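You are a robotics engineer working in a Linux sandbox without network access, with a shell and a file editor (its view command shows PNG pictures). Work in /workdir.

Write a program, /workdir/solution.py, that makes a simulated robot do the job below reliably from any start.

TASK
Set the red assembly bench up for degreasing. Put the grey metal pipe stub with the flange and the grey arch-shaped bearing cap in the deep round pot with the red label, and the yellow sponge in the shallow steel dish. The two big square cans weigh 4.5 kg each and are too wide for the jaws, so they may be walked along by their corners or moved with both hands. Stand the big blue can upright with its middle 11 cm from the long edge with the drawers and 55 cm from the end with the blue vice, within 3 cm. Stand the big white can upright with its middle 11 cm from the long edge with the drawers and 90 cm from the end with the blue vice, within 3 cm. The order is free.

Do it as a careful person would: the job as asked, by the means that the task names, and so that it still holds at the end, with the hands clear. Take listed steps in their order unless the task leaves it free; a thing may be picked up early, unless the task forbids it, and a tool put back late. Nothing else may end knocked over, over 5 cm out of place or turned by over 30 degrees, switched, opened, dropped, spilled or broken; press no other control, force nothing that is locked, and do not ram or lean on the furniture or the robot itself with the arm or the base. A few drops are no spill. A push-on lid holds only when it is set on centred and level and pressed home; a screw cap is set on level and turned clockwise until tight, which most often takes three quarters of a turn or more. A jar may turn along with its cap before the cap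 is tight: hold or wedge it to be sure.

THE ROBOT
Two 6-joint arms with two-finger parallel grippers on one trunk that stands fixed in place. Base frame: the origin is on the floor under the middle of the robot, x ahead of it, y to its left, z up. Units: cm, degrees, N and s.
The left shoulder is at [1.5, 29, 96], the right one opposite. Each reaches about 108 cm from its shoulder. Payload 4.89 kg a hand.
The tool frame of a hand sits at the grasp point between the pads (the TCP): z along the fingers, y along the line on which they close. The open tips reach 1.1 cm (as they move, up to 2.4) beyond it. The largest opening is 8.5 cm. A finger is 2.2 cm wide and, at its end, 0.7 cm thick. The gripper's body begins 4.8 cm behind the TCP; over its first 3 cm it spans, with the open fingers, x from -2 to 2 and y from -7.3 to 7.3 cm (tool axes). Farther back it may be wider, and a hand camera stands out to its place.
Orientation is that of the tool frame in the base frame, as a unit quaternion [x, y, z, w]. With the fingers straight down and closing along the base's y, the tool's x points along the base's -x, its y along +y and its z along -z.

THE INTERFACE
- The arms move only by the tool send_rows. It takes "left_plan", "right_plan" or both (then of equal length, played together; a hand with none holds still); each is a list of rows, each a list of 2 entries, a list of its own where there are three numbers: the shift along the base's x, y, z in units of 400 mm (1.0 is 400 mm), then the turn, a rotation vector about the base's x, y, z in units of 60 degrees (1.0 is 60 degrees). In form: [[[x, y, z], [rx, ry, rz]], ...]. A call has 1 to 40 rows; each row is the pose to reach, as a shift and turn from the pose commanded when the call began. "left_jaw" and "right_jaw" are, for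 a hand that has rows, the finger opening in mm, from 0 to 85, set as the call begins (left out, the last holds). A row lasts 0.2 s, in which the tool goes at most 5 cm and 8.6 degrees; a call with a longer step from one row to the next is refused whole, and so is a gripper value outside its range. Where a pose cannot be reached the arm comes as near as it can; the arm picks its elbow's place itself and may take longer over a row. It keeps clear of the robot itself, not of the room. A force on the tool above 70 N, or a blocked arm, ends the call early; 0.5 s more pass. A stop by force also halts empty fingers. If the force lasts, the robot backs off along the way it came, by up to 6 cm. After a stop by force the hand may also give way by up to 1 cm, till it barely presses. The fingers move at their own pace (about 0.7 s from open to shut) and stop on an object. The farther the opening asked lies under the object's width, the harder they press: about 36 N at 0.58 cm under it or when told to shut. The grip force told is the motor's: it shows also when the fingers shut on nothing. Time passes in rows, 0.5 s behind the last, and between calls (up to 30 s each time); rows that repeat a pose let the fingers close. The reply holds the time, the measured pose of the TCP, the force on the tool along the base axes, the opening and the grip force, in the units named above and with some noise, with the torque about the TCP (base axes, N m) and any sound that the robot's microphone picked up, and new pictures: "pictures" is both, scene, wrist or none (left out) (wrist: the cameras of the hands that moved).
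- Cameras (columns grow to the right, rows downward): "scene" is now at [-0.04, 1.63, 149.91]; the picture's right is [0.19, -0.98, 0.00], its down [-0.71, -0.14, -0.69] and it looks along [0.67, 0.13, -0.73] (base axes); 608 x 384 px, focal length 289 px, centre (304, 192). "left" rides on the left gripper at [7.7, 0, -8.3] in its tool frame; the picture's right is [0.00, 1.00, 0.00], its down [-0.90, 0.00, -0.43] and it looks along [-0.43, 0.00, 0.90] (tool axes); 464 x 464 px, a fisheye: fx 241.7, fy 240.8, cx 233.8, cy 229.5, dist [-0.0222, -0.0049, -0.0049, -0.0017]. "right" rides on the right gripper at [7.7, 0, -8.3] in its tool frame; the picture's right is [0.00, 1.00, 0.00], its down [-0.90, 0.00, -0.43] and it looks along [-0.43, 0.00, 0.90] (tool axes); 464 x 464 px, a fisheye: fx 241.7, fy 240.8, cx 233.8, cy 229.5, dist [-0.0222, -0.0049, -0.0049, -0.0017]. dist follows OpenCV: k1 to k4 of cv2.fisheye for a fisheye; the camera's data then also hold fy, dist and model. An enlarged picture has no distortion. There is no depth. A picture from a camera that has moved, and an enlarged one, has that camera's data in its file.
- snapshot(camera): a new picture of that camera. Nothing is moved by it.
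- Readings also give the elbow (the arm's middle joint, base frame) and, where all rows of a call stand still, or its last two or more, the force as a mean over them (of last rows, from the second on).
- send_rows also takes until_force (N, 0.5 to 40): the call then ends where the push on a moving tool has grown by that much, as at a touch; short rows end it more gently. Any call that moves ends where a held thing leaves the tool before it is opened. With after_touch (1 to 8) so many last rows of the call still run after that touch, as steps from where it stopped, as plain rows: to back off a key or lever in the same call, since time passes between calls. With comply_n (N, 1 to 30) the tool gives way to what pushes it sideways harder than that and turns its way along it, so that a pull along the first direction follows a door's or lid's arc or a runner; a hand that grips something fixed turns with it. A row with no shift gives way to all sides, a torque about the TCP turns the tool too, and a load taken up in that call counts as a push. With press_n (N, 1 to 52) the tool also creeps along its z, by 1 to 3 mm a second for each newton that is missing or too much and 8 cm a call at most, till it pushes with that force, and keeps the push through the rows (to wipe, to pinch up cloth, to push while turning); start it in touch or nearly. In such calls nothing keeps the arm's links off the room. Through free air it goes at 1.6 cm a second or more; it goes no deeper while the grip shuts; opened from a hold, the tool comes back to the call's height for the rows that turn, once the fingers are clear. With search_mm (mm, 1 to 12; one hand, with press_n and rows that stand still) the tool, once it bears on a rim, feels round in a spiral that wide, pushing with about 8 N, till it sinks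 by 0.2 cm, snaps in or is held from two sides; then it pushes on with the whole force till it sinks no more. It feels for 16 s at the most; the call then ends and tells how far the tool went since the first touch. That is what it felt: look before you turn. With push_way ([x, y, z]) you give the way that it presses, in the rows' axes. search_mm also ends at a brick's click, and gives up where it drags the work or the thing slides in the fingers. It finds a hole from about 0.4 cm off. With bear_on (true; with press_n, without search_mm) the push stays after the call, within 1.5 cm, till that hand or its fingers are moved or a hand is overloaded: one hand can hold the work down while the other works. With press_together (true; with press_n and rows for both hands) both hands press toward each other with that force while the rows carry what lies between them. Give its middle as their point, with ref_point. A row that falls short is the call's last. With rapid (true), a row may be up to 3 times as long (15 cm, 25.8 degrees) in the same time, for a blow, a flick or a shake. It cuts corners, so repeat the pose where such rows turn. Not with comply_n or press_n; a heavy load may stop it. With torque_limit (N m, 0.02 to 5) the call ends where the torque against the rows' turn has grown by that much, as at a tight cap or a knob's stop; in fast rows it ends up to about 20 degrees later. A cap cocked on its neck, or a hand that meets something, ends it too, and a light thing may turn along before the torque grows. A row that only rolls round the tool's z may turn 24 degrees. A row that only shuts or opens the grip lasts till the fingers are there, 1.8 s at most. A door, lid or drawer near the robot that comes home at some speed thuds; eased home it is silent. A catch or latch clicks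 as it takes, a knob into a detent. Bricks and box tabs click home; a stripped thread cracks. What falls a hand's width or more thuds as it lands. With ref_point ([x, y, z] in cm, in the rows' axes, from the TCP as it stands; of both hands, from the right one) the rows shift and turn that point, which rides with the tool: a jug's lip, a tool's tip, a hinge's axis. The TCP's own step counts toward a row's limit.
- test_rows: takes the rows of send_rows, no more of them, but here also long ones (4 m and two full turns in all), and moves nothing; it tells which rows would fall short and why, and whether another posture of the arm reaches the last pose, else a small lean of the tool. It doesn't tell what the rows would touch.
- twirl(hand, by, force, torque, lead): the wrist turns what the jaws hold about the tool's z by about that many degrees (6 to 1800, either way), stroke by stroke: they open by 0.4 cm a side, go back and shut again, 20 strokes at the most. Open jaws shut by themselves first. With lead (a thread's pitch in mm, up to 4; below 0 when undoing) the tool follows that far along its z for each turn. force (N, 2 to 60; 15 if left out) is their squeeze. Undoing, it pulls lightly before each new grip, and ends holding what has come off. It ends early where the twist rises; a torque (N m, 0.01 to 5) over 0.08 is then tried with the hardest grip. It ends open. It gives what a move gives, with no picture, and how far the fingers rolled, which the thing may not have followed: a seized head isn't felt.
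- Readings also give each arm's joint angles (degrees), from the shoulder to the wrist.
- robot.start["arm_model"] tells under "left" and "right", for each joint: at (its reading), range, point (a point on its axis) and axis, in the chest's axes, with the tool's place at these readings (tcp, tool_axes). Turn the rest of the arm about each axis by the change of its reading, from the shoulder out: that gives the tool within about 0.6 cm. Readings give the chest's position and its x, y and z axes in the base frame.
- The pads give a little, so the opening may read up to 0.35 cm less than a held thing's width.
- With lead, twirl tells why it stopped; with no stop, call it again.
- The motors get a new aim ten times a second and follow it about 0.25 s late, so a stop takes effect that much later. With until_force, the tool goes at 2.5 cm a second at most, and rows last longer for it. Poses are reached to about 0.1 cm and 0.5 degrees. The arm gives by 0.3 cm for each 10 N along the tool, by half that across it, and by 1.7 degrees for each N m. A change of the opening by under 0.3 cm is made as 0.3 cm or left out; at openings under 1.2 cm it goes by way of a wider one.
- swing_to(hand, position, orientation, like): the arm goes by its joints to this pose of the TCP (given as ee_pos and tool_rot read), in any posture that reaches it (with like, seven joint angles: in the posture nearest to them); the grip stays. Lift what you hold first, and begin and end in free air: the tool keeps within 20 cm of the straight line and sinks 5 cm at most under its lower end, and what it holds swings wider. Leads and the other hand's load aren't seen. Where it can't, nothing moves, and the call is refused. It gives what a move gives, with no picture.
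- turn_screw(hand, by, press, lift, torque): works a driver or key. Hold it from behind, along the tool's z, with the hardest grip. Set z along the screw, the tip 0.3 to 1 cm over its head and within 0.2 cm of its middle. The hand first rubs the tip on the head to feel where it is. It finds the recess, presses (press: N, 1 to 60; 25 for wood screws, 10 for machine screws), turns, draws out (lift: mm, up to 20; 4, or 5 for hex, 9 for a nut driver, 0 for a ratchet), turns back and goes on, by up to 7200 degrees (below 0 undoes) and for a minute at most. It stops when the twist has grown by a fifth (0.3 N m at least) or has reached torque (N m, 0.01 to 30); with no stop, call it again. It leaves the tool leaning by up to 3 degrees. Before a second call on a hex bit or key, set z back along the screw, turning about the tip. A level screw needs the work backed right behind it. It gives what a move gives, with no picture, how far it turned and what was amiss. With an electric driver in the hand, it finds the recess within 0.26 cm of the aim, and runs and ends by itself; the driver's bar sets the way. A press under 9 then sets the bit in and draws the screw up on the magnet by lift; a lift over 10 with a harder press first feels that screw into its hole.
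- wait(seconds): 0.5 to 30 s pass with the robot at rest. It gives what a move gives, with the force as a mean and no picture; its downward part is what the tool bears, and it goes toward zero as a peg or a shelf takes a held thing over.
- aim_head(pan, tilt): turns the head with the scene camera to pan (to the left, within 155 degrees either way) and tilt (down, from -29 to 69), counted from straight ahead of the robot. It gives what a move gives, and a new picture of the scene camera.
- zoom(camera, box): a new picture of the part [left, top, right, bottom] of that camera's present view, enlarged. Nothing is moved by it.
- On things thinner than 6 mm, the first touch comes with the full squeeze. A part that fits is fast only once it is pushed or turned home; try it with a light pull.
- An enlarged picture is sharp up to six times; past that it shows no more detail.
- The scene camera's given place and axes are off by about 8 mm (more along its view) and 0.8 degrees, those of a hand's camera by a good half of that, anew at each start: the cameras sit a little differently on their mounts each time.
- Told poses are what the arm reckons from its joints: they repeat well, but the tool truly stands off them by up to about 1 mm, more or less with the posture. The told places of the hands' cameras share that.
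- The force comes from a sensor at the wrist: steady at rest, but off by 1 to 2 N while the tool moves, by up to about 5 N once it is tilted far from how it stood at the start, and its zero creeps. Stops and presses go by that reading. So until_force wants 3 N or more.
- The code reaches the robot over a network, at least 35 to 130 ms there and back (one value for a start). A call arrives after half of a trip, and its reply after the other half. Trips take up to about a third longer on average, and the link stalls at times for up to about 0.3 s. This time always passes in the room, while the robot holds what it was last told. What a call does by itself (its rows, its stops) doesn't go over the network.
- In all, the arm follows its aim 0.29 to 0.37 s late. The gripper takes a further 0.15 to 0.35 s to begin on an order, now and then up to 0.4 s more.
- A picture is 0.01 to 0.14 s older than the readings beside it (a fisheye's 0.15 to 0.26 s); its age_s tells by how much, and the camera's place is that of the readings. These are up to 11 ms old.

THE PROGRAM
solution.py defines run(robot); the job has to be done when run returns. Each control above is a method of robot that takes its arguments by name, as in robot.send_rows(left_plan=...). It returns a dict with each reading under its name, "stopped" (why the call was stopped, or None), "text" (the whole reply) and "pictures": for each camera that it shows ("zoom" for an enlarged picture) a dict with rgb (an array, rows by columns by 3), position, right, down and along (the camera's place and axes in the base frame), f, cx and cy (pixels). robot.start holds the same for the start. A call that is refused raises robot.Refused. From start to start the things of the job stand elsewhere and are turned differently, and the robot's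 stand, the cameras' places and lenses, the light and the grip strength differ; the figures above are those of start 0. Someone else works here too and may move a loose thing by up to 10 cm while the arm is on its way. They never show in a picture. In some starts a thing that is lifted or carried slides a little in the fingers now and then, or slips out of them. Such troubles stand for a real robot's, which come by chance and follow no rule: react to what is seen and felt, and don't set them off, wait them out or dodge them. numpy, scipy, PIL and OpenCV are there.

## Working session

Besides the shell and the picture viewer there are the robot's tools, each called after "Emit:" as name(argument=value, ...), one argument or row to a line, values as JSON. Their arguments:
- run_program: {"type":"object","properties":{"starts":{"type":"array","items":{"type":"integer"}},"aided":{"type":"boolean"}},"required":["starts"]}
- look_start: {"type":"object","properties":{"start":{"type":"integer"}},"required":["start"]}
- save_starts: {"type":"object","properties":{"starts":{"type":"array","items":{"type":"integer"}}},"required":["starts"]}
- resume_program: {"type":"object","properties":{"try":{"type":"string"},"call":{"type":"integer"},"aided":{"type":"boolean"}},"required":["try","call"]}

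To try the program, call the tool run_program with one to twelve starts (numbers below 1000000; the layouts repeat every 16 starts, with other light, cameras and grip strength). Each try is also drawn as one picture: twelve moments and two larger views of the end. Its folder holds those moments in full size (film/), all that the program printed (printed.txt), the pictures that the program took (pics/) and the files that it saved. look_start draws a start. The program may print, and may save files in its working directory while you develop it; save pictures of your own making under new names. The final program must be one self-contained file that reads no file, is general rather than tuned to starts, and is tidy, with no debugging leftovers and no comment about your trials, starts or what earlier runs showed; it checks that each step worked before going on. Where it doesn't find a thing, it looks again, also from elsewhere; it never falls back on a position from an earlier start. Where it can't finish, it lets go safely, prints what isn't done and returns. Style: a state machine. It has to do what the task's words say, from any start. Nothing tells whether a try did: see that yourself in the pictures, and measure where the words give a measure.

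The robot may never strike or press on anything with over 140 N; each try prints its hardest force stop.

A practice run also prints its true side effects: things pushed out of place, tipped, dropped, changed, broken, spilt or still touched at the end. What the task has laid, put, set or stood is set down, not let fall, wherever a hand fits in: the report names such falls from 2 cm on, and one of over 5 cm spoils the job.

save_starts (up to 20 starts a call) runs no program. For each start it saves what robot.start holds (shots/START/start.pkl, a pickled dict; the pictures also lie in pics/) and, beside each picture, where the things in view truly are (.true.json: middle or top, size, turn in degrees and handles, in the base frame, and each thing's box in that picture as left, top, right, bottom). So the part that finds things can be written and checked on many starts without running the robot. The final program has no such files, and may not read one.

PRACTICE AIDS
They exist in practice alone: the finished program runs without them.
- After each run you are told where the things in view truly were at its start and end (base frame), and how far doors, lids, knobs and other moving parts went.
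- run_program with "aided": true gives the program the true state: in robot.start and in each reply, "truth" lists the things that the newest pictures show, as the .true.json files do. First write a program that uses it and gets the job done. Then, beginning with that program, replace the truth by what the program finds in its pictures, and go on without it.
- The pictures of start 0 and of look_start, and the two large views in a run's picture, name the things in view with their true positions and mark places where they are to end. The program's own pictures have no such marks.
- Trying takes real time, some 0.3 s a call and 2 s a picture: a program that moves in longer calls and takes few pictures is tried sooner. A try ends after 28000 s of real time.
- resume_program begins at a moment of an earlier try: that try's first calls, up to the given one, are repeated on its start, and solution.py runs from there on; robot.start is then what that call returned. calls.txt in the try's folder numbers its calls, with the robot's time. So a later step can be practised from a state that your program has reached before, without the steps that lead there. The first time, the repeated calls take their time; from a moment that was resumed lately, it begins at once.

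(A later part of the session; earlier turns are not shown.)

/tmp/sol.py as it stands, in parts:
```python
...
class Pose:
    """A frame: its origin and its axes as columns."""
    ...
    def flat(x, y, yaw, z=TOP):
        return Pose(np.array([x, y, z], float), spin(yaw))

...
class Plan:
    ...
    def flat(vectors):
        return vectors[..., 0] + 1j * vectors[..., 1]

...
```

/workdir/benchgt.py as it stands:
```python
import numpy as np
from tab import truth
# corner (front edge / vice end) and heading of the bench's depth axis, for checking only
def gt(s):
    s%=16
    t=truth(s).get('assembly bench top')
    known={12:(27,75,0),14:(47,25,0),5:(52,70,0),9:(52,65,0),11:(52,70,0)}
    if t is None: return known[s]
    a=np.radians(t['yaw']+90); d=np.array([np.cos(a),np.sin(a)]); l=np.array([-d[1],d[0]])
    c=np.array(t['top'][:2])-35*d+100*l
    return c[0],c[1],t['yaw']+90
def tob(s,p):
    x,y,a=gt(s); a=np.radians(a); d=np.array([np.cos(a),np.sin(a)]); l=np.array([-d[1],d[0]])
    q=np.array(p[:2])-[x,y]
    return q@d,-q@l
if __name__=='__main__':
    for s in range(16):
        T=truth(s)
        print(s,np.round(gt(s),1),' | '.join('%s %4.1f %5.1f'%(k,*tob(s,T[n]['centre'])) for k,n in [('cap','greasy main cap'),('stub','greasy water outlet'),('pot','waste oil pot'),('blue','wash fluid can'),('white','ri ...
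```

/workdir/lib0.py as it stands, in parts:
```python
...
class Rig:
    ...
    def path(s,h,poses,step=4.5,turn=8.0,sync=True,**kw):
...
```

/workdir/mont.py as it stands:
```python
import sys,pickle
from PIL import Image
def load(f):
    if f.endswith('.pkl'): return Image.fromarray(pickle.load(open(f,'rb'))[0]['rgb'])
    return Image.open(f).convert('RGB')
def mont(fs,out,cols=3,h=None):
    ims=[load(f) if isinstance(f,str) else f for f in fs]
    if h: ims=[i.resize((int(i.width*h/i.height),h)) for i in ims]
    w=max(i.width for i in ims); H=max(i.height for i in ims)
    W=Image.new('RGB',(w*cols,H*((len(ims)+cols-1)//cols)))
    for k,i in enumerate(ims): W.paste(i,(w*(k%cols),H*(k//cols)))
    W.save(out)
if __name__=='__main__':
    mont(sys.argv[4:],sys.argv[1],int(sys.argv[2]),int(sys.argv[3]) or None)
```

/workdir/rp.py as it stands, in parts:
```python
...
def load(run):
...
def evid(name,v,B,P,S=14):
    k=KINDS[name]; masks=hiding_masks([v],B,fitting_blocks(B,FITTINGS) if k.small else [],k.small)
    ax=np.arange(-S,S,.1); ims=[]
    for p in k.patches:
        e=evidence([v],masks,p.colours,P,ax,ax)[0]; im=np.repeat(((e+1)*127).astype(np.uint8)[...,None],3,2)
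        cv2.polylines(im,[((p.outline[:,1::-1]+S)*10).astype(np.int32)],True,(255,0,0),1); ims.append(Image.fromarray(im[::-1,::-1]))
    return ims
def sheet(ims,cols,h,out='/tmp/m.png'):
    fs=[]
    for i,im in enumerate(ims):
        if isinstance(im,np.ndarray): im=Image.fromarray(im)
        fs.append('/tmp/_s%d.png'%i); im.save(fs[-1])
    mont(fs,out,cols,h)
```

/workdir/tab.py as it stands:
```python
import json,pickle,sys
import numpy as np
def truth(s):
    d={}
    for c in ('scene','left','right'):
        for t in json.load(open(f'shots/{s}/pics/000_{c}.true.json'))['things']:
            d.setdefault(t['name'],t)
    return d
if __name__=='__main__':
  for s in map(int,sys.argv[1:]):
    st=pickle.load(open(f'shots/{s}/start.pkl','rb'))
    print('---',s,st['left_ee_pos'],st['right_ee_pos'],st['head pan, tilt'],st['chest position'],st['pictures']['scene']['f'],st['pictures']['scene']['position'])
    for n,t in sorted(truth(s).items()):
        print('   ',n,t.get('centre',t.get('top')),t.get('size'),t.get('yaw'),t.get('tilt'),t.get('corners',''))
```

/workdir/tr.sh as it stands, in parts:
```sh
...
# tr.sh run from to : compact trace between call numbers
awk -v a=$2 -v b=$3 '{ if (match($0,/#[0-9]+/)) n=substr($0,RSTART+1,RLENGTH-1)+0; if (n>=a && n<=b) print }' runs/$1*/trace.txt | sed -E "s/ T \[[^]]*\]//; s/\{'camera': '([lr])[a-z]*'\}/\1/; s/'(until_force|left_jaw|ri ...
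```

```bash
cd /workdir; grep -n '!!' runs/018_*/trace.txt; cat runs/018_start3/printed.txt; grep -n -E 'STATE|!!|plan |metal' runs/018_start3/trace.txt | head -90 | cut -c1-140
```

```text
runs/018_start11/trace.txt:332:  !! Setback('stopped in row 12 (right hand): the held thing left the tool; the commanded pose is now the measured one')
runs/018_start3/trace.txt:71:  !! Setback('the pipe stub is not between the fingers')
runs/018_start3/trace.txt:135:  !! Setback('the dish is not where it was')
runs/018_start3/trace.txt:141:  !! Setback('the dish is not where it was')
runs/018_start3/trace.txt:147:  !! Setback('the dish is not where it was')
runs/018_start6/trace.txt:38:  !! Setback('stopped in row 8 (right hand): the held thing left the tool; the commanded pose is now the measured one')
runs/018_start6/trace.txt:58:  !! Setback('the bearing cap is not between the fingers')
runs/018_start7/trace.txt:214:  !! Setback('stopped in row 16 (left hand): the held thing left the tool; the commanded pose is now the measured one')
runs/018_start9/trace.txt:90:  !! Setback('the pipe stub is not between the fingers')
runs/018_start9/trace.txt:116:  !! Setback('the pipe stub is not between the fingers')
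grasp: the pipe stub is not between the fingers
carry: the dish is not where it was
carry: the dish is not where it was
carry: the dish is not where it was
1:STATE find_bench 
3:STATE survey 
25:STATE choose 
26:    plan bearing cap left False () cpu 0.9
27:STATE approach bearing cap
34:STATE grasp bearing cap
39:STATE lift bearing cap
41:STATE carry bearing cap
48:STATE set_down bearing cap
51:STATE release bearing cap
55:STATE inspect bearing cap
59:    metal 37.800000000000004
60:STATE choose bearing cap
61:    plan pipe stub left False () cpu 0.3
62:STATE approach pipe stub
67:STATE grasp pipe stub
71:  !! Setback('the pipe stub is not between the fingers')
72:STATE recover pipe stub
75:STATE inspect pipe stub
81:STATE choose pipe stub
82:    plan pipe stub left False () cpu 0.3
83:STATE approach pipe stub
89:STATE grasp pipe stub
94:STATE lift pipe stub
96:STATE carry pipe stub
103:STATE set_down pipe stub
106:STATE release pipe stub
110:STATE inspect pipe stub
114:    metal 86.4
115:STATE choose pipe stub
116:    plan sponge right False () cpu 0.2
117:STATE approach sponge
124:STATE grasp sponge
129:STATE lift sponge
131:STATE carry sponge
135:  !! Setback('the dish is not where it was')
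136:STATE recover sponge
137:STATE carry sponge
141:  !! Setback('the dish is not where it was')
142:STATE recover sponge
143:STATE carry sponge
147:  !! Setback('the dish is not where it was')
148:STATE recover sponge
149:STATE carry sponge
156:STATE set_down sponge
159:STATE release sponge
165:STATE inspect sponge
170:STATE survey sponge
192:STATE choose sponge
193:    plan sponge right False () cpu 0.4
194:STATE approach sponge
198:STATE grasp sponge
203:STATE lift sponge
205:STATE carry sponge
211:STATE set_down sponge
214:STATE release sponge
220:STATE inspect sponge
225:STATE choose sponge
226:    plan blue can left False [[0.0, 0.0], [1.0, -30.0], [-1.0, 24.0], [1.0, -24.0], [-1.0, 30.0]] cpu 1.9
227:STATE approach blue can
236:STATE grasp blue can
241:STATE walk blue can
248:STATE release blue can
252:STATE inspect blue can
257:STATE choose blue can
258:    plan white can right False [[0.0, 2.0], [-1.0, 30.0], [-1.0, 30.0], [-1.0, 30.0], [1.0, -30.0], [1.0, -18.0], [1.0, -30.0], [-1.0, 3
259:STATE approach white can
267:STATE grasp white can
272:STATE walk white can
279:STATE release white can
283:STATE inspect white can
287:STATE choose white can
288:    plan white can right False [[0.0, 0.0], [1.0, -30.0], [1.0, -30.0], [-1.0, 18.0], [1.0, -18.0], [-1.0, 30.0], [-1.0, 30.0], [1.0, 30
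289:STATE approach white can
296:STATE grasp white can
301:STATE walk white can
308:STATE release white can
312:STATE inspect white can
316:STATE choose white can
317:    plan white can right False [[0.0, 0.0], [-1.0, -18.0], [1.0, 30.0], [-1.0, 30.0], [1.0, -30.0]] cpu 1.5
318:STATE approach white can
327:STATE grasp white can
332:STATE walk white can
337:STATE release white can
341:STATE inspect white can
345:STATE choose white can
346:    plan white can right False [[0.0, 0.0], [-1.0, 24.0], [1.0, -18.0]] cpu 1.4
347:STATE approach white can
353:STATE grasp white can
358:STATE walk white can
```

```bash
cd /workdir; sed -n 62,80p runs/018_start3/trace.txt | cut -c1-170; echo ...; sed -n 117,224p runs/018_start3/trace.txt | grep -E 'STATE|locate (dish|sponge)|snapshot|!!' | cut -c1-140
```

```text
STATE approach pipe stub
  #34 t91 l n17 {'left_jaw': 70.0} [71.04, 11.77, 117.25] F [0.8, -0.1, -0.4] T [0.02, 0.13, -0.01] w 6.95 0.1 
  #35 t93 l n5 {'left_jaw': 70.0} [68.06, -1.77, 116.24] F [0.7, 0.2, -0.2] T [-0.02, 0.09, -0.02] w 6.99 0.0 
  #36 snapshot {'camera': 'left'}
    locate pipe stub 1 0.85 [68.16 -1.84] 13 err [ 0.06 -0.04]
STATE grasp pipe stub
  #37 t103 l n24 {'until_force': 8} [68.31, -1.76, 93.45] F [0.5, 0.5, 0.2] T [-0.06, 0.09, 0.01] w 6.95 0.2 
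  #38 snapshot {'camera': 'left'}
    locate pipe stub 1 0.60 [ 68.78 -11.88] 12 err [-0.02 -0.28]
  !! Setback('the pipe stub is not between the fingers')
STATE recover pipe stub
  #39 t104 l n3 {'left_jaw': 75.5} [68.3, -1.76, 93.45] F [0.5, 0.4, 0.2] T [-0.06, 0.09, 0.01] w 7.56 0.1 
  #40 t108 l n12  [68.21, -1.85, 116.22] F [0.3, -0.6, -0.3] T [0.08, 0.06, -0.01] w 7.56 0.0 
STATE inspect pipe stub
  #41 t109 l n5  [75.71, -0.0, 123.68] F [0.0, -0.8, -0.5] T [0.12, -0.01, 0.03] w 7.56 0.0 
  #42 snapshot {'camera': 'left'}
    locate blue can 1 0.72 [78.8  11.97] 1 err [-0.2  -0.03]
    locate white can 1 0.76 [85.9  -3.26] -0 err [-0.3  -0.06]
    locate pipe stub 1 0.84 [ 68.88 -11.74] 13 err [ 0.08 -0.14]
...
STATE approach sponge
  #64 snapshot {'camera': 'right'}
    locate sponge 1 0.86 [ 74.38 -44.39] 97 err [-0.02  0.01]
    locate dish 1 0.92 [ 62.86 -42.62] 94 err [0.26 0.08]
STATE grasp sponge
  #66 snapshot {'camera': 'right'}
    locate sponge 1 0.88 [ 74.48 -44.25] 99 err [0.08 0.15]
STATE lift sponge
STATE carry sponge
  #70 snapshot {'camera': 'right'}
    locate dish 1 0.54 [ 62.61 -42.55] 93 err [0.01 0.15]
  !! Setback('the dish is not where it was')
STATE recover sponge
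STATE carry sponge
  #72 snapshot {'camera': 'right'}
    locate dish 1 0.51 [ 62.59 -42.44] 93 err [-0.01  0.26]
  !! Setback('the dish is not where it was')
STATE recover sponge
STATE carry sponge
  #74 snapshot {'camera': 'right'}
    locate dish 1 0.48 [ 62.6  -42.38] 93 err [0.   0.32]
  !! Setback('the dish is not where it was')
STATE recover sponge
STATE carry sponge
  #77 snapshot {'camera': 'right'}
STATE set_down sponge
STATE release sponge
STATE inspect sponge
  #87 snapshot {'camera': 'right'}
    locate sponge 1 0.84 [67.97 -5.13] 31 err [-0.03  0.07]
STATE survey sponge
  #90 snapshot {'camera': 'left'}
  #93 snapshot {'camera': 'left'}
  #95 snapshot {'camera': 'left'}
  #97 snapshot {'camera': 'left'}
  #100 snapshot {'camera': 'right'}
  #102 snapshot {'camera': 'right'}
    locate sponge 6 0.82 [68.08 -5.35] 30 err [ 0.08 -0.15]
    locate dish 6 0.79 [ 62.72 -42.74] 94 err [ 0.12 -0.04]
STATE choose sponge
STATE approach sponge
  #104 snapshot {'camera': 'right'}
    locate sponge 1 0.87 [68.07 -5.19] 31 err [0.07 0.01]
STATE grasp sponge
  #106 snapshot {'camera': 'right'}
    locate sponge 1 0.83 [67.97 -5.08] 31 err [-0.03  0.12]
STATE lift sponge
STATE carry sponge
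  #111 snapshot {'camera': 'right'}
    locate dish 1 0.90 [ 62.72 -42.5 ] 93 err [0.12 0.2 ]
STATE set_down sponge
STATE release sponge
STATE inspect sponge
  #121 snapshot {'camera': 'right'}
    locate sponge 1 0.86 [ 62.74 -42.5 ] 94 err [0.04 0.  ]
    locate dish 1 0.87 [ 62.6  -42.62] 93 err [0.   0.08]
```

```bash
cd /workdir; ls runs/018_start3 runs/018_start3/film | head -50; cat dev.py | head -40
```

```text
runs/018_start3:
calls.txt
film
film.png
pics
printed.txt
replies.pkl
solution.py
trace.txt

runs/018_start3/film:
00_0s.png
01_31s.png
02_60s.png
03_87s.png
04_109s.png
05_150s.png
06_179s.png
07_235s.png
08_294s.png
09_366s.png
10_432s.png
11_518s.png
import sys,glob,os,pickle,json,importlib
src=''.join(open(f).read() for f in sorted(glob.glob('/workdir/src/*.py')))
open('/tmp/sol.py','w').write(src); sys.path.insert(0,'/tmp')
from sol import *
from benchgt import gt
from tab import truth
from PIL import Image
from mont import mont
np.set_printoptions(precision=2,suppress=True,linewidth=160)
RUNS={int(d.split('start')[1])%16:d for d in glob.glob('/workdir/runs/00[89]_start*')}
def bodyballs(r):
    out=[]
    for h in HANDS:
        P=Posture(h,[Pose(np.array(r[h+'_ee_pos']),Rotation.from_quat(r[h+'_tool_rot']).as_matrix())])
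        out+=[P.arm_balls()[0],P.carried(hand_balls(r[h+'_gripper_width']))[0]]
    return np.vstack(out)
def loadview(f):
    p,t,r=pickle.load(open(f,'rb'))
    h=min(HANDS,key=lambda h:length(np.array(r[h+'_ee_pos'])-p['position']))
    v=View(h,p,bodyballs(r)); v.file=os.path.basename(f)[:-4]; return v
def views(s,pat='sv*'): return [loadview(f) for f in sorted(glob.glob(RUNS[s]+'/'+pat+'.pkl'))]
def startviews(s):
    st=pickle.load(open(f'/workdir/shots/{s}/start.pkl','rb'))
    return [View(k,p,bodyballs(st)) for k,p in st['pictures'].items()]
def grid(B,x0,x1,y0,y1,z,res):
    X,Y=np.meshgrid(np.arange(x1,x0,-res),np.arange(y1,y0,-res),indexing='ij')
    return B.place(np.stack([X,Y,np.full_like(X,z)],-1))
def tint(vs):
    W={}
    for n in set(v.name for v in vs):
        W[n]=wood_colour([v for v in vs if v.name==n])
    for v in vs: v.colours=Colours(v,W[v.name])
    return W
def berr(s,B): G=Pose.flat(*gt(s)); return np.r_[G.local(B.p)[:2],wrap(B.yaw-G.yaw)]
def calviews(s,pat='[sh]v*'):
    E,W=pickle.load(open(f'/tmp/cal{s}.pkl','rb')); vs=views(s,pat)
    for v in vs: v.correct(E[v.name]); v.wood=W[v.name]; v.colours=Colours(v,W[v.name])
    return vs
def drawblocks(v,blocks,S=2,col=(0,255,0)):
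    im=cv2.resize(v.rgb,None,fx=S,fy=S,interpolation=cv2.INTER_CUBIC); im=(255*(im/255)**0.7).astype(np.uint8)
```

```bash
cd /workdir; cat > /tmp/a.py <<'E'
import sys; sys.path.insert(0,'/workdir')
from rp import *
B,V,T,out=load('018_start3')
t=T[70]['nut dish']; P=Pose.flat(t['centre'][0],t['centre'][1],93)
ims=[V[70].rgb]+evid('dish',V[70],B,P)+[V[111].rgb]+evid('dish',V[111],B,P)
sheet(ims,4,400)
E
python3 /tmp/a.py
```

```text
(no output)
```

View /tmp/m.png

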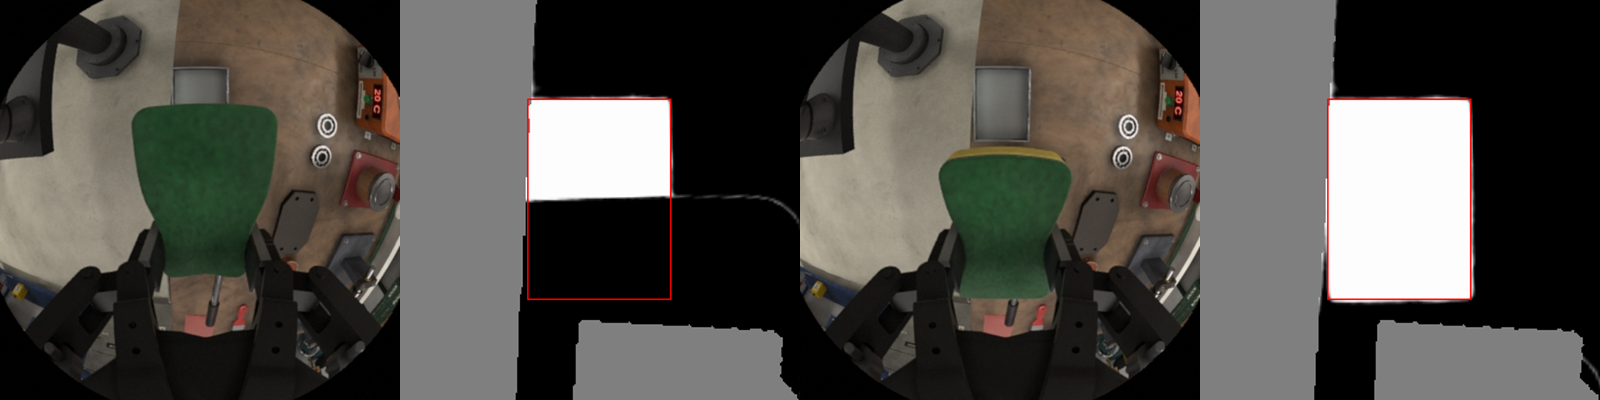

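```bash
cd /workdir; sed -n 26,70p runs/018_start6/trace.txt | cut -c1-170; echo; echo ======; sed -n 80,135p runs/018_start9/trace.txt | grep -E 'STATE|locate pipe|snapshot|!!' | cut -c1-140
```

```text
STATE approach bearing cap
  #13 t30 r n17 {'right_jaw': 50.0} [55.59, -31.07, 116.7] F [0.7, -0.5, 0.1] T [0.07, 0.1, -0.02] w 5.04 0.1 
  #14 snapshot {'camera': 'right'}
    locate bearing cap 1 0.90 [ 56.9  -30.75] -92 err [-0.1  -0.05]
    locate pipe stub 1 0.39 [ 43.89 -42.99] 78 err [2.99 6.11]
STATE grasp bearing cap
  #15 t41 r n26 {'until_force': 8} [55.56, -31.03, 90.85] F [-0.1, -0.8, 0.8] T [0.09, -0.01, -0.02] w 5.04 0.0 
  #16 snapshot {'camera': 'right'}
    locate bearing cap 1 0.90 [ 56.84 -30.69] -95 err [-0.16  0.01]
  #17 t43 r n3 {'right_jaw': 0} [55.57, -31.03, 90.86] F [0.1, -1.1, 1.5] T [0.11, 0.04, -0.11] w 2.52 43.8 
STATE lift bearing cap
  #18 t45 r n14  [55.55, -31.04, 104.6] F [-0.1, -0.8, 0.3] T [0.1, -0.03, -0.04] w 0.0 32.2 stopped in row 8 (right hand): the held thing left the tool; the commanded po
  !! Setback('stopped in row 8 (right hand): the held thing left the tool; the commanded pose is now the measured one')
STATE recover bearing cap
  #19 t48 r n3 {'right_jaw': 37.0} [55.55, -31.03, 104.65] F [0.3, -0.5, 0.6] T [0.06, 0.04, -0.04] w 3.68 0.1 
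  #20 t50 r n7  [55.52, -31.04, 116.7] F [-0.2, -1.3, -0.1] T [0.2, -0.01, -0.04] w 3.68 0.0 
STATE inspect bearing cap
  #21 t51 r n4  [56.69, -38.52, 123.71] F [0.4, -0.5, -0.3] T [0.07, 0.04, -0.01] w 3.68 0.2 
  #22 snapshot {'camera': 'right'}
    locate bearing cap 1 0.91 [ 60.4  -30.05] -57 err [ 0.   -0.15]
    locate pipe stub 1 0.64 [ 41.26 -49.07] -23 err [0.36 0.03]
STATE choose bearing cap
    plan bearing cap right False () cpu 1.0
STATE approach bearing cap
  #23 t54 r n7 {'right_jaw': 50.0} [59.41, -31.0, 116.73] F [-0.2, -0.5, 0.6] T [0.06, -0.04, -0.05] w 5.0 0.0 
  #24 snapshot {'camera': 'right'}
    locate bearing cap 1 0.89 [ 60.42 -30.03] -57 err [ 0.02 -0.13]
    locate pipe stub 1 0.55 [ 40.89 -49.1 ] -17 err [-0.01 -0.  ]
STATE grasp bearing cap
  #25 t66 r n26 {'until_force': 8} [59.46, -30.98, 90.79] F [0.0, -0.9, 0.4] T [0.12, -0.02, -0.03] w 5.0 0.0 
  #26 snapshot {'camera': 'right'}
    locate bearing cap 1 0.40 [ 64.47 -28.59] 16 err [-5.63 -1.19]
  !! Setback('the bearing cap is not between the fingers')
STATE recover bearing cap
  #27 t68 r n3 {'right_jaw': 56.0} [59.46, -30.98, 90.8] F [-0.2, -1.1, 0.4] T [0.17, -0.05, -0.04] w 5.6 0.0 
  #28 t71 r n13  [59.4, -30.99, 116.7] F [-0.2, -0.9, -0.1] T [0.13, -0.03, -0.06] w 5.6 0.1 
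STATE inspect bearing cap
  #29 t72 r n4  [64.67, -36.49, 123.73] F [0.4, -0.6, -0.4] T [0.08, 0.06, -0.03] w 5.6 0.1 
  #30 snapshot {'camera': 'right'}
    locate bearing cap 1 0.91 [ 70.01 -27.41] -54 err [-0.09 -0.01]
    locate pipe stub 1 0.63 [ 41.22 -49.11] -17 err [ 0.32 -0.01]
STATE choose bearing cap
    plan bearing cap right False () cpu 0.9
STATE approach bearing cap
  #31 t75 r n5 {'right_jaw': 50.0} [69.11, -28.53, 116.76] F [-0.2, -1.4, 0.7] T [0.17, -0.05, -0.08] w 5.0 0.0 

======
STATE approach pipe stub
  #42 snapshot {'camera': 'left'}
    locate pipe stub 1 0.84 [ 60.2  -16.85] 150 err [ 0.2  -0.05]
STATE grasp pipe stub
  #44 snapshot {'camera': 'left'}
    locate pipe stub 1 0.49 [ 59.47 -15.47] 81 err [-0.53  1.33]
  !! Setback('the pipe stub is not between the fingers')
STATE recover pipe stub
STATE inspect pipe stub
  #49 snapshot {'camera': 'right'}
    locate pipe stub 1 0.87 [ 59.99 -16.85] 150 err [-0.01 -0.05]
STATE choose pipe stub
STATE approach pipe stub
  #52 snapshot {'camera': 'left'}
    locate pipe stub 1 0.85 [ 60.15 -16.79] 152 err [0.15 0.01]
STATE grasp pipe stub
  #54 snapshot {'camera': 'left'}
    locate pipe stub 1 0.50 [ 59.43 -15.42] 84 err [-0.57  1.38]
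  !! Setback('the pipe stub is not between the fingers')
STATE recover pipe stub
STATE inspect pipe stub
  #59 snapshot {'camera': 'right'}
    locate pipe stub 1 0.87 [ 59.99 -16.79] 150 err [-0.01  0.01]
STATE choose pipe stub
STATE approach pipe stub
  #62 snapshot {'camera': 'left'}
```

```bash
cd /workdir; sed -n 200,225p runs/018_start7/trace.txt | cut -c1-200; echo; echo ======; sed -n 315,345p runs/018_start11/trace.txt | cut -c1-200
```

```text
  #111 snapshot {'camera': 'left'}
    locate blue can 1 0.86 [62.15 19.46] -60 err [0.15 0.06]
  #112 t276 l n7 {'left_jaw': 75.0} [59.89, 23.39, 116.12] F [-0.2, -1.0, 0.6] T [0.16, -0.02, 0.02] w 7.56 0.1 
  #113 snapshot {'camera': 'left'}
    locate blue can 1 0.81 [62.26 19.52] -60 err [0.26 0.12]
STATE grasp blue can
  #114 t278 l n6 {'until_force': 8} [60.02, 23.37, 111.61] F [0.5, -1.1, 1.0] T [0.17, 0.07, 0.03] w 7.56 0.0 
  #115 snapshot {'camera': 'left'}
    locate blue can 1 0.72 [62.21 19.68] -60 err [0.21 0.28]
  #116 t281 l n3 {'left_jaw': 0} [59.82, 23.28, 111.66] F [-4.9, -2.3, 2.8] T [-0.12, 0.3, 0.05] w 3.89 25.7 
STATE walk blue can
  #117 t283 l n6  [60.86, 22.34, 111.63] F [-5.0, 7.1, -12.3] T [0.09, 0.31, -0.23] w 3.83 25.6 
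  #118 t287 l n19  [66.99, 20.73, 112.05] F [-8.9, 4.1, -4.0] T [0.04, 0.25, -0.17] w 3.96 25.6 
  #119 t291 l n19  [69.74, 17.39, 112.77] F [-0.8, -1.9, 1.0] T [0.16, -0.07, 0.02] w 0.0 20.7 stopped in row 16 (left hand): the held thing left the tool; the commanded pose is now the measured one
  !! Setback('stopped in row 16 (left hand): the held thing left the tool; the commanded pose is now the measured one')
STATE recover blue can
  #120 t293 l n3 {'left_jaw': 75.0} [69.75, 17.39, 112.76] F [0.1, 0.0, 0.6] T [0.0, 0.01, 0.01] w 7.56 0.0 
  #121 t295 l n2  [69.72, 17.4, 116.54] F [0.6, -0.5, 0.8] T [0.09, 0.07, -0.02] w 7.56 0.1 
STATE inspect blue can
  #122 t296 l n5  [66.57, 6.9, 123.67] F [0.2, 0.3, 0.6] T [-0.05, 0.02, 0.01] w 7.56 0.0 
  #123 snapshot {'camera': 'left'}
    locate blue can 1 0.88 [70.11 15.83] -94 err [0.11 0.03]
STATE choose blue can
    plan blue can left False [[0.0, 0.0], [-1.0, -30.0], [-1.0, -30.0], [1.0, 30.0], [1.0, 12.0], [-1.0, 24.0]] cpu 1.7
STATE approach blue can
  #124 t300 l n3  [62.71, 6.21, 123.76] F [0.0, -0.6, 0.2] T [0.11, -0.02, 0.0] w 7.56 0.0 

======
    locate sponge 1 0.82 [ 59.03 -43.86] 101 err [-0.27 -0.26]
    locate dish 1 0.80 [ 59.25 -43.85] 104 err [-0.15  0.15]
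  #175 t401 r n12 {'right_jaw': 75.0} [67.6, -17.12, 120.44] F [0.4, 0.4, 0.2] T [-0.06, 0.04, 0.02] w 7.52 0.1 
  #176 t404 r n12 {'right_jaw': 75.0} [69.97, -10.56, 117.28] F [0.8, 0.3, 0.5] T [-0.03, 0.12, 0.02] w 7.52 0.1 
  #177 t406 r n5 {'right_jaw': 75.0} [70.83, -8.39, 116.14] F [1.2, -0.2, 0.1] T [0.04, 0.17, 0.03] w 7.52 0.0 
  #178 snapshot {'camera': 'right'}
    locate white can 1 0.79 [ 70.93 -12.27] -88 err [-0.07  0.13]
STATE grasp white can
  #179 t409 r n6 {'until_force': 8} [70.79, -8.19, 111.57] F [0.5, 1.3, 0.0] T [-0.17, 0.07, 0.01] w 7.52 0.1 
  #180 snapshot {'camera': 'right'}
    locate white can 1 0.58 [ 70.93 -12.03] -88 err [-0.07  0.37]
  #181 t411 r n3 {'right_jaw': 0} [70.8, -8.2, 111.56] F [1.9, 1.4, 0.0] T [-0.15, 0.31, 0.06] w 3.84 19.5 
STATE walk white can
  #182 t413 r n6  [70.73, -9.53, 111.55] F [0.9, 9.0, -14.8] T [-0.1, -0.12, 0.06] w 3.84 19.8 
  #183 t417 r n19  [75.12, -13.88, 112.03] F [-5.7, 6.2, -5.6] T [0.0, 0.24, 0.1] w 3.96 20.0 
  #184 t422 r n19  [77.09, -19.69, 112.24] F [-3.2, 11.6, -3.1] T [-0.22, -0.11, -0.15] w 3.96 19.6 
  #185 t426 r n17  [75.0, -20.56, 112.92] F [1.3, 0.2, -0.2] T [-0.04, 0.24, 0.06] w 0.0 16.7 stopped in row 12 (right hand): the held thing left the tool; the commanded pose is now the measured one
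  !! Setback('stopped in row 12 (right hand): the held thing left the tool; the commanded pose is now the measured one')
STATE recover white can
  #186 t428 r n3 {'right_jaw': 75.0} [75.0, -20.56, 112.93] F [1.9, 0.4, -0.2] T [-0.03, 0.26, 0.05] w 7.52 0.0 
  #187 t429 r n2  [75.0, -20.58, 116.48] F [1.1, 0.6, -0.4] T [-0.06, 0.14, 0.03] w 7.52 0.0 
STATE inspect white can
  #188 t430 r n4  [76.45, -15.15, 123.75] F [-0.2, -0.3, -0.1] T [0.05, -0.03, -0.01] w 7.52 0.1 
  #189 snapshot {'camera': 'right'}
    locate white can 1 0.89 [ 75.26 -21.63] -121 err [-0.04  0.17]
STATE choose white can
    plan white can right False [[0.0, 0.0], [-1.0, -30.0], [1.0, 30.0], [1.0, 12.0], [-1.0, 24.0], [-1.0, 24.0], [1.0, -12.0]] cpu 1.7
STATE approach white can
  #190 t434 r n3  [73.94, -14.86, 123.66] F [0.5, -0.2, 0.0] T [0.03, 0.07, 0.0] w 7.52 0.1 
  #191 snapshot {'camera': 'right'}
    locate white can 1 0.87 [ 75.16 -21.57] -121 err [-0.14  0.23]
```

```bash
cd /workdir; for s in 2 3 6 7 8 9 10 11; do echo start $s; grep -E "_jaw': (0|44.0)\}" runs/018_start$s/trace.txt | awk '{print $3, $(NF-1), $NF}' | tr '\n' ';'; echo; done; for s in 7 11; do awk '/STATE walk/{p=1} /STATE release|STATE recover/{p=0} p' runs/018_start$s/trace.txt | sed -E "s/ T \[[^]]*\]//" | cut -c1-110; done
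```

```text
start 2
l 2.52 33.6;l 3.4 33.9;r 4.6 6.6;l 3.89 33.5;l 3.89 33.7;l 3.84 33.9;r 3.89 33.6;
start 3
l 2.52 29.7;l 3.4 29.6;r 4.56 6.2;r 4.64 6.7;l 3.84 29.5;r 3.84 30.3;r 3.84 29.2;r 3.84 30.0;r 3.89 29.2;
start 6
r 2.52 43.8;r 2.56 43.6;r 3.4 42.8;r 4.52 6.7;r 3.88 44.1;r 3.84 44.2;
start 7
l 2.51 25.9;l 3.27 25.8;r 4.52 6.7;l 3.89 26.4;l 3.89 26.1;l 3.89 25.7;l 3.83 25.6;l 3.89 26.1;r 3.83 25.6;r 3.89 25.5;
start 8
l 2.56 30.6;l 3.4 30.7;r 4.6 6.3;l 3.88 30.8;l 3.88 30.9;r 3.88 30.3;
start 9
l 2.52 25.0;l 3.4 24.8;r 4.6 6.4;l 3.88 24.7;l 3.84 24.9;l 3.88 24.5;r 3.84 24.5;
start 10
l 2.57 23.2;l 3.39 24.3;r 4.56 5.4;l 3.86 23.8;l 3.86 23.8;r 3.82 23.6;r 3.86 23.7;
start 11
l 2.52 20.0;l 3.4 19.7;r 4.64 6.3;l 3.88 19.6;l 3.88 19.8;l 3.88 20.4;r 3.88 19.7;r 3.84 19.6;r 3.88 19.4;r 3.84 19.5;r 3.84 20.0;r 3.88 19.8;
STATE walk blue can
  #81 t206 l n6  [65.9, -0.96, 111.63] F [-10.8, 1.6, -11.3] w 3.83 25.8 
  #82 t210 l n15  [68.39, 1.79, 111.96] F [-6.8, -6.7, -5.5] w 3.89 25.9 
  #83 t214 l n19  [69.47, 8.95, 112.03] F [5.4, 8.7, -6.0] w 3.89 25.4 
  #84 t219 l n19  [73.28, 13.91, 112.1] F [10.3, 3.4, -3.3] w 3.89 25.4 
  #85 t223 l n19  [66.34, 14.14, 112.07] F [-8.9, 0.8, -3.9] w 3.83 25.1 
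  #86 t225 l n5  [65.69, 14.98, 111.97] F [7.8, -12.8, 11.0] w 3.89 25.4 
STATE walk blue can
  #99 t245 l n6  [66.28, 14.91, 111.69] F [-6.0, 6.9, -12.8] w 3.83 25.7 
  #100 t249 l n19  [60.51, 11.54, 111.9] F [-4.6, -8.3, -7.4] w 3.89 26.3 
  #101 t253 l n17  [61.01, 17.32, 111.94] F [5.3, 8.6, -7.8] w 3.89 26.1 
  #102 t257 l n13  [58.29, 15.82, 111.99] F [-6.7, -2.6, -7.5] w 3.83 25.7 
  #103 t261 l n19  [60.7, 22.31, 112.08] F [8.3, 5.6, -4.4] w 3.89 24.9 
  #104 t263 l n5  [59.87, 23.15, 111.94] F [7.1, -12.2, 9.1] w 3.89 25.8 
STATE walk blue can
  #117 t283 l n6  [60.86, 22.34, 111.63] F [-5.0, 7.1, -12.3] w 3.83 25.6 
  #118 t287 l n19  [66.99, 20.73, 112.05] F [-8.9, 4.1, -4.0] w 3.96 25.6 
  #119 t291 l n19  [69.74, 17.39, 112.77] F [-0.8, -1.9, 1.0] w 0.0 20.7 stopped in row 16 (left hand): the he
  !! Setback('stopped in row 16 (left hand): the held thing left the tool; the commanded pose is now the measu
STATE walk blue can
  #133 t316 l n6  [69.9, 19.09, 111.62] F [2.2, 10.0, -13.1] w 3.83 25.7 
  #134 t321 l n19  [73.83, 14.34, 112.03] F [-3.6, 10.1, -5.8] w 3.93 26.3 
  #135 t326 l n19  [75.06, 8.29, 112.21] F [-1.9, 9.5, -3.0] w 3.99 25.9 
  #136 t330 l n19  [69.38, 9.89, 112.3] F [8.9, -2.1, 0.5] w 3.89 26.2 
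  #137 t333 l n13  [67.13, 9.89, 112.39] F [14.7, -0.5, 0.4] w 3.89 25.9 
  #138 t335 l n5  [67.18, 10.87, 112.29] F [-1.7, -14.9, 13.8] w 3.89 25.5 
STATE walk blue can
  #149 t354 l n6  [66.85, 11.12, 111.63] F [5.8, 9.2, -12.7] w 3.83 25.3 
  #150 t357 l n15  [63.73, 13.55, 111.82] F [-9.1, 3.5, -9.1] w 3.89 25.6 
  #151 t360 l n11  [63.14, 13.17, 111.88] F [6.6, 5.5, -7.5] w 3.93 25.5 
  #152 t362 l n5  [62.94, 14.06, 111.84] F [3.7, -12.3, 8.0] w 3.89 25.5 
STATE walk white can
  #166 t387 r n6  [72.58, -18.33, 111.62] F [-9.1, -1.0, -9.8] w 3.83 25.8 
  #167 t391 r n15  [71.58, -22.21, 111.77] F [-0.5, -6.2, -22.2] w 3.89 25.7 
  #168 t396 r n19  [72.15, -28.61, 112.26] F [3.4, -5.8, -19.7] w 3.89 25.4 
  #169 t400 r n19  [66.29, -25.14, 112.57] F [-3.6, 5.3, -16.6] w 3.89 25.9 
  #170 t405 r n19  [62.94, -19.47, 113.02] F [0.1, 9.5, -7.0] w 3.89 25.9 
  #171 t406 r n5  [61.75, -19.6, 112.82] F [14.1, -1.5, 4.9] w 3.93 25.8 
STATE walk white can
  #182 t425 r n6  [62.82, -19.61, 111.61] F [-9.0, -0.2, -13.2] w 3.83 25.9 
  #183 t428 r n11  [63.43, -20.6, 111.74] F [-3.7, 6.4, -10.8] w 3.83 25.6 
  #184 t432 r n19  [61.79, -27.28, 111.93] F [3.5, -7.1, -7.6] w 3.89 25.0 
  #185 t436 r n13  [59.56, -25.17, 111.96] F [-5.6, 4.9, -7.9] w 3.83 26.2 
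  #186 t438 r n5  [58.53, -25.59, 111.89] F [12.9, 5.9, 8.5] w 3.83 25.5 
STATE walk blue can
  #77 t197 l n7  [76.18, 3.8, 111.49] F [-8.3, 1.5, -14.3] w 3.84 19.6 
  #78 t201 l n19  [75.15, 10.48, 111.83] F [0.5, 9.6, -10.4] w 3.88 19.7 
  #79 t206 l n19  [77.17, 16.52, 112.06] F [6.9, 7.0, -4.6] w 3.92 19.7 
  #80 t210 l n19  [70.49, 14.45, 112.08] F [-8.4, -1.9, -6.8] w 3.84 19.5 
  #81 t214 l n17  [72.24, 19.91, 112.07] F [7.5, 6.3, -6.1] w 3.88 19.3 
  #82 t216 l n5  [71.3, 20.61, 111.96] F [10.7, -8.3, 6.9] w 3.88 19.8 
STATE walk blue can
  #95 t234 l n6  [72.26, 19.77, 111.6] F [-3.3, 6.5, -13.6] w 3.84 20.0 
  #96 t239 l n19  [66.25, 16.74, 111.91] F [-5.2, -7.2, -9.0] w 3.88 20.0 
  #97 t243 l n19  [62.65, 11.44, 112.15] F [1.2, -8.7, -4.1] w 3.88 19.9 
  #98 t247 l n13  [61.24, 14.23, 112.14] F [-5.5, 8.0, -3.8] w 3.88 19.8 
  #99 t250 l n13  [60.1, 11.38, 112.17] F [-1.1, -10.1, -3.6] w 3.88 19.4 
  #100 t252 l n5  [59.03, 11.5, 112.07] F [14.3, -0.6, 9.5] w 3.88 19.7 
STATE walk blue can
  #111 t269 l n6  [59.87, 11.79, 111.6] F [-8.4, -0.6, -14.5] w 3.84 20.2 
  #112 t272 l n11  [60.57, 12.84, 111.87] F [-2.3, -2.5, -21.2] w 3.88 19.5 
  #113 t275 l n13  [59.7, 15.68, 112.19] F [-0.8, 8.6, -15.9] w 3.88 19.7 
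  #114 t276 l n5  [58.44, 15.73, 112.21] F [10.3, -1.1, 0.4] w 3.88 20.1 
STATE walk white can
  #128 t302 r n6  [72.87, -26.83, 111.57] F [-7.5, 0.1, -15.7] w 3.84 19.8 
  #129 t306 r n17  [71.58, -21.52, 111.94] F [2.6, 9.4, -9.3] w 3.88 19.6 
  #130 t310 r n17  [72.37, -16.53, 112.13] F [7.0, 8.5, -4.7] w 3.92 20.3 
  #131 t314 r n17  [67.33, -19.04, 112.12] F [-9.4, -3.9, -4.2] w 3.88 19.9 
  #132 t318 r n17  [68.29, -13.51, 112.17] F [6.6, 8.2, -6.9] w 3.88 20.0 
  #133 t320 r n5  [67.43, -13.0, 112.04] F [9.7, -9.0, 8.4] w 3.88 19.7 
STATE walk white can
  #146 t339 r n6  [68.16, -13.62, 111.55] F [-5.9, 5.9, -9.6] w 3.84 19.4 
  #147 t344 r n19  [62.8, -17.35, 111.83] F [-3.8, -8.9, -8.2] w 3.88 19.4 
  #148 t347 r n15  [60.49, -20.51, 112.0] F [-4.3, -9.8, -7.8] w 3.88 19.9 
  #149 t352 r n19  [58.75, -13.7, 112.03] F [-0.3, 9.0, -5.9] w 3.84 19.8 
  #150 t356 r n19  [60.49, -7.56, 112.17] F [6.7, 7.1, -4.4] w 3.88 20.2 
  #151 t358 r n5  [59.82, -6.75, 111.99] F [8.2, -11.5, 6.2] w 3.88 20.4 
STATE walk white can
  #164 t378 r n6  [60.39, -7.36, 111.65] F [-6.2, 6.7, -14.4] w 3.88 19.5 
  #165 t382 r n17  [65.41, -8.05, 112.07] F [-10.2, 3.4, -4.3] w 3.96 20.0 
  #166 t387 r n17  [69.83, -10.53, 112.44] F [-10.4, 4.6, 2.0] w 3.48 16.1 
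  #167 t388 r n5  [70.4, -9.62, 112.23] F [-6.7, -14.7, 15.1] w 3.52 17.8 
STATE walk white can
  #182 t413 r n6  [70.73, -9.53, 111.55] F [0.9, 9.0, -14.8] w 3.84 19.8 
  #183 t417 r n19  [75.12, -13.88, 112.03] F [-5.7, 6.2, -5.6] w 3.96 20.0 
  #184 t422 r n19  [77.09, -19.69, 112.24] F [-3.2, 11.6, -3.1] w 3.96 19.6 
  #185 t426 r n17  [75.0, -20.56, 112.92] F [1.3, 0.2, -0.2] w 0.0 16.7 stopped in row 12 (right hand): the he
  !! Setback('stopped in row 12 (right hand): the held thing left the tool; the commanded pose is now the meas
STATE walk white can
  #197 t443 r n6  [76.53, -19.36, 111.55] F [4.5, 8.3, -15.5] w 3.84 19.9 
  #198 t447 r n19  [77.81, -25.27, 111.97] F [0.8, 10.8, -11.0] w 3.96 19.5 
  #199 t452 r n19  [72.27, -24.07, 112.34] F [13.6, -1.7, -2.0] w 3.88 20.3 
  #200 t456 r n13  [69.5, -24.51, 112.57] F [1.6, -10.5, 3.0] w 2.32 19.7 
  #201 t457 r n5  [69.95, -22.95, 111.94] F [-0.1, -0.6, 0.1] w 0.0 14.9 stopped in row 5 (right hand): the he
STATE walk white can
  #212 t473 r n6  [69.99, -21.08, 111.56] F [6.6, 6.1, -13.1] w 3.84 19.2 
  #213 t476 r n13  [67.4, -21.48, 111.9] F [1.6, 4.4, -21.5] w 3.84 19.8 
  #214 t481 r n19  [61.87, -18.2, 112.35] F [-8.6, 1.5, -11.2] w 3.88 20.1 
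  #215 t482 r n5  [61.88, -17.07, 112.35] F [0.8, -12.8, 0.0] w 3.88 19.6 
```

```bash
cd /workdir; cat > ev.py <<'E'
import pickle,glob,sys,numpy as np
# list jumps of things (truth) in aided runs, and all setbacks
for d in sorted(glob.glob('runs/01[0-9]_start*')):
    try: f=open(d+'/replies.pkl','rb')
    except: continue
    last={}; i=0; ev=[]
    while True:
        try: n,kw,r=pickle.load(f)
        except EOFError: break
        for t in r.get('truth') or []:
            if 'centre' not in t: continue
            c=np.array(t['centre'])
            if t['name'] in last and np.linalg.norm(c-last[t['name']])>2 and t['name'] not in('wash fluid can','rinse aid can','greasy main cap','greasy water outlet','sponge'): ev.append((i,t['name'],(c-last[t['name']]).round(1).tolist()))
            last[t['name']]=c
        i+=1
    tr=[l for l in open(d+'/trace.txt').read().split('\n')]
    st=''; sb=[]
    for l in tr:
        if l.startswith('STATE'): st=l[6:]
        if '!!' in l: sb.append(st+':'+('LEFT' if 'left the tool' in l else l[14:60]))
    print(d[5:],ev,sb)
E
python3 ev.py | cut -c1-260
```

```text
010_start0 [(7, 'head spark plug', [0.0, 13.0, 0.0]), (8, 'head spark plug', [0.0, -13.0, 0.0]), (8, 'head spark plug', [0.0, 13.0, 0.0]), (9, 'head spark plug', [0.0, 13.0, 0.0]), (9, 'head spark plug', [0.0, -13.0, 0.0]), (9, 'cam cap nut', [0.0, 32.0, 0.0])
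011_start0 [(7, 'head spark plug', [0.0, 13.0, 0.0]), (8, 'head spark plug', [0.0, -13.0, 0.0]), (8, 'head spark plug', [0.0, 13.0, 0.0]), (9, 'head spark plug', [0.0, 13.0, 0.0]), (9, 'head spark plug', [0.0, -13.0, 0.0]), (9, 'cam cap nut', [0.0, 32.0, 0.0])
012_start0 [(7, 'head spark plug', [0.0, 13.0, 0.0]), (8, 'head spark plug', [0.0, -13.0, 0.0]), (8, 'head spark plug', [0.0, 13.0, 0.0]), (9, 'head spark plug', [0.0, 13.0, 0.0]), (9, 'head spark plug', [0.0, -13.0, 0.0]), (9, 'cam cap nut', [0.0, 32.0, 0.0])
013_start0 [(7, 'head spark plug', [0.0, 13.0, 0.0]), (8, 'head spark plug', [0.0, -13.0, 0.0]), (8, 'head spark plug', [0.0, 13.0, 0.0]), (9, 'head spark plug', [0.0, 13.0, 0.0]), (9, 'head spark plug', [0.0, -13.0, 0.0]), (9, 'cam cap nut', [0.0, 32.0, 0.0])
017_start1 [(7, 'head spark plug', [0.0, 13.0, 0.0]), (8, 'head spark plug', [0.0, -13.0, 0.0]), (8, 'head spark plug', [0.0, 13.0, 0.0]), (9, 'head spark plug', [0.0, 13.0, 0.0]), (9, 'head spark plug', [0.0, -13.0, 0.0]), (10, 'head spark plug', [0.0, 13.0, 
017_start2 [(8, 'head spark plug', [0.0, 13.0, 0.0]), (9, 'head spark plug', [0.0, 13.0, 0.0]), (9, 'head spark plug', [0.0, -13.0, 0.0]), (14, 'dry bearing', [0.0, -7.0, 0.0]), (15, 'dry bearing', [0.0, 7.0, 0.0]), (15, 'dry bearing', [0.0, -7.0, 0.0]), (17, 
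017_start3 [(5, 'head spark plug', [0.0, 13.0, 0.0]), (6, 'head spark plug', [0.0, -13.0, 0.0]), (6, 'head spark plug', [0.0, 13.0, 0.0]), (7, 'head spark plug', [0.0, 13.0, 0.0]), (7, 'head spark plug', [0.0, -13.0, 0.0]), (8, 'head spark plug', [0.0, 13.0, 0
017_start4 [(2, 'head spark plug', [-9.2, -9.2, 0.0]), (3, 'head spark plug', [9.2, 9.2, 0.0]), (3, 'head spark plug', [-9.2, -9.2, 0.0]), (4, 'head spark plug', [-9.2, -9.2, 0.0]), (4, 'head spark plug', [9.2, 9.2, 0.0]), (4, 'cam cap nut', [-22.6, -22.6, 0.0
017_start5 [(8, 'head spark plug', [0.0, 13.0, 0.0]), (9, 'head spark plug', [0.0, 13.0, 0.0]), (9, 'head spark plug', [0.0, -13.0, 0.0]), (10, 'head spark plug', [0.0, 13.0, 0.0]), (10, 'head spark plug', [0.0, -13.0, 0.0]), (13, 'head spark plug', [0.0, -13.
017_start6 [(2, 'head spark plug', [-9.2, -9.2, 0.0]), (3, 'head spark plug', [9.2, 9.2, 0.0]), (3, 'head spark plug', [-9.2, -9.2, 0.0]), (4, 'head spark plug', [-9.2, -9.2, 0.0]), (4, 'head spark plug', [9.2, 9.2, 0.0]), (5, 'head spark plug', [-9.2, -9.2, 0
018_start10 [(7, 'head spark plug', [0.0, 13.0, 0.0]), (9, 'head spark plug', [0.0, 13.0, 0.0]), (9, 'head spark plug', [0.0, -13.0, 0.0]), (10, 'head spark plug', [0.0, 13.0, 0.0]), (10, 'head spark plug', [0.0, -13.0, 0.0]), (13, 'head spark plug', [0.0, -13
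018_start11 [(7, 'head spark plug', [0.0, 13.0, 0.0]), (9, 'head spark plug', [0.0, 13.0, 0.0]), (12, 'head spark plug', [0.0, -26.0, 0.0]), (17, 'head spark plug', [0.0, 13.0, 0.0]), (18, 'head spark plug', [0.0, -13.0, 0.0]), (23, 'head spark plug', [0.0, 26
018_start2 [(8, 'head spark plug', [0.0, 13.0, 0.0]), (9, 'head spark plug', [0.0, 13.0, 0.0]), (9, 'head spark plug', [0.0, -13.0, 0.0]), (14, 'dry bearing', [0.0, -7.0, 0.0]), (15, 'dry bearing', [0.0, 7.0, 0.0]), (15, 'dry bearing', [0.0, -7.0, 0.0]), (17, 
018_start3 [(5, 'head spark plug', [0.0, 13.0, 0.0]), (6, 'head spark plug', [0.0, -13.0, 0.0]), (6, 'head spark plug', [0.0, 13.0, 0.0]), (7, 'head spark plug', [0.0, 13.0, 0.0]), (7, 'head spark plug', [0.0, -13.0, 0.0]), (8, 'head spark plug', [0.0, 13.0, 0
018_start6 [(2, 'head spark plug', [-9.2, -9.2, 0.0]), (3, 'head spark plug', [9.2, 9.2, 0.0]), (3, 'head spark plug', [-9.2, -9.2, 0.0]), (4, 'head spark plug', [-9.2, -9.2, 0.0]), (4, 'head spark plug', [9.2, 9.2, 0.0]), (5, 'head spark plug', [-9.2, -9.2, 0
018_start7 [(6, 'head spark plug', [0.0, 13.0, 0.0]), (7, 'head spark plug', [0.0, 13.0, 0.0]), (7, 'head spark plug', [0.0, -13.0, 0.0]), (8, 'head spark plug', [0.0, 13.0, 0.0]), (8, 'head spark plug', [0.0, -13.0, 0.0]), (11, 'head spark plug', [0.0, -13.0,
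018_start8 [(7, 'head spark plug', [0.0, 13.0, 0.0]), (9, 'head spark plug', [0.0, 13.0, 0.0]), (9, 'head spark plug', [0.0, -13.0, 0.0]), (17, 'head spark plug', [0.0, -13.0, 0.0]), (17, 'head spark plug', [0.0, 13.0, 0.0]), (25, 'head spark plug', [0.0, 13.0
018_start9 [(7, 'head spark plug', [0.0, 13.0, 0.0]), (9, 'head spark plug', [0.0, 13.0, 0.0]), (9, 'head spark plug', [0.0, -13.0, 0.0]), (10, 'head spark plug', [0.0, 13.0, 0.0]), (10, 'head spark plug', [0.0, -13.0, 0.0]), (13, 'head spark plug', [0.0, -13.
```

```bash
cd /workdir; sed -i "s/and t\['name'\] not in([^)]*)/and t['name'] in('waste oil pot','nut dish')/" ev.py; python3 ev.py | grep -v '\[\] \[\]' | cut -c1-240
```

```text
010_start0 [] ["carry bearing cap:the pot is not where it was')"]
011_start0 [] ["carry sponge:the dish is not where it was')"]
012_start0 [] ["grasp bearing cap:the fingers did not close on the bearing cap')"]
017_start2 [] ["set_down bearing cap:the bearing cap met something on its way down'", "carry bearing cap:the pot is not where it was')", "carry bearing cap:the pot is not where it was')", "carry bearing cap:the pot is not where it was')", "
017_start3 [] ["grasp bearing cap:the bearing cap is not between the fingers')", "set_down bearing cap:the bearing cap met something on its way down'", 'carry pipe stub:LEFT', "carry pipe stub:the pot is not where it was')", "carry pipe stu
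017_start4 [] ["set_down bearing cap:the bearing cap met something on its way down'", 'lift pipe stub:LEFT', "search white can:there is no clear way for the arm')", "search white can:there is no clear way for the arm')", "search white can:t
017_start6 [] ["carry bearing cap:the pot is not where it was')", "carry bearing cap:the pot is not where it was')", "carry bearing cap:the pot is not where it was')", "carry bearing cap:the pot is not where it was')", "carry bearing cap:th
018_start11 [] ['walk white can:LEFT']
018_start3 [] ["grasp pipe stub:the pipe stub is not between the fingers')", "carry sponge:the dish is not where it was')", "carry sponge:the dish is not where it was')", "carry sponge:the dish is not where it was')"]
018_start6 [] ['lift bearing cap:LEFT', "grasp bearing cap:the bearing cap is not between the fingers')"]
018_start7 [] ['walk blue can:LEFT']
018_start9 [] ["grasp pipe stub:the pipe stub is not between the fingers')", "grasp pipe stub:the pipe stub is not between the fingers')"]
```

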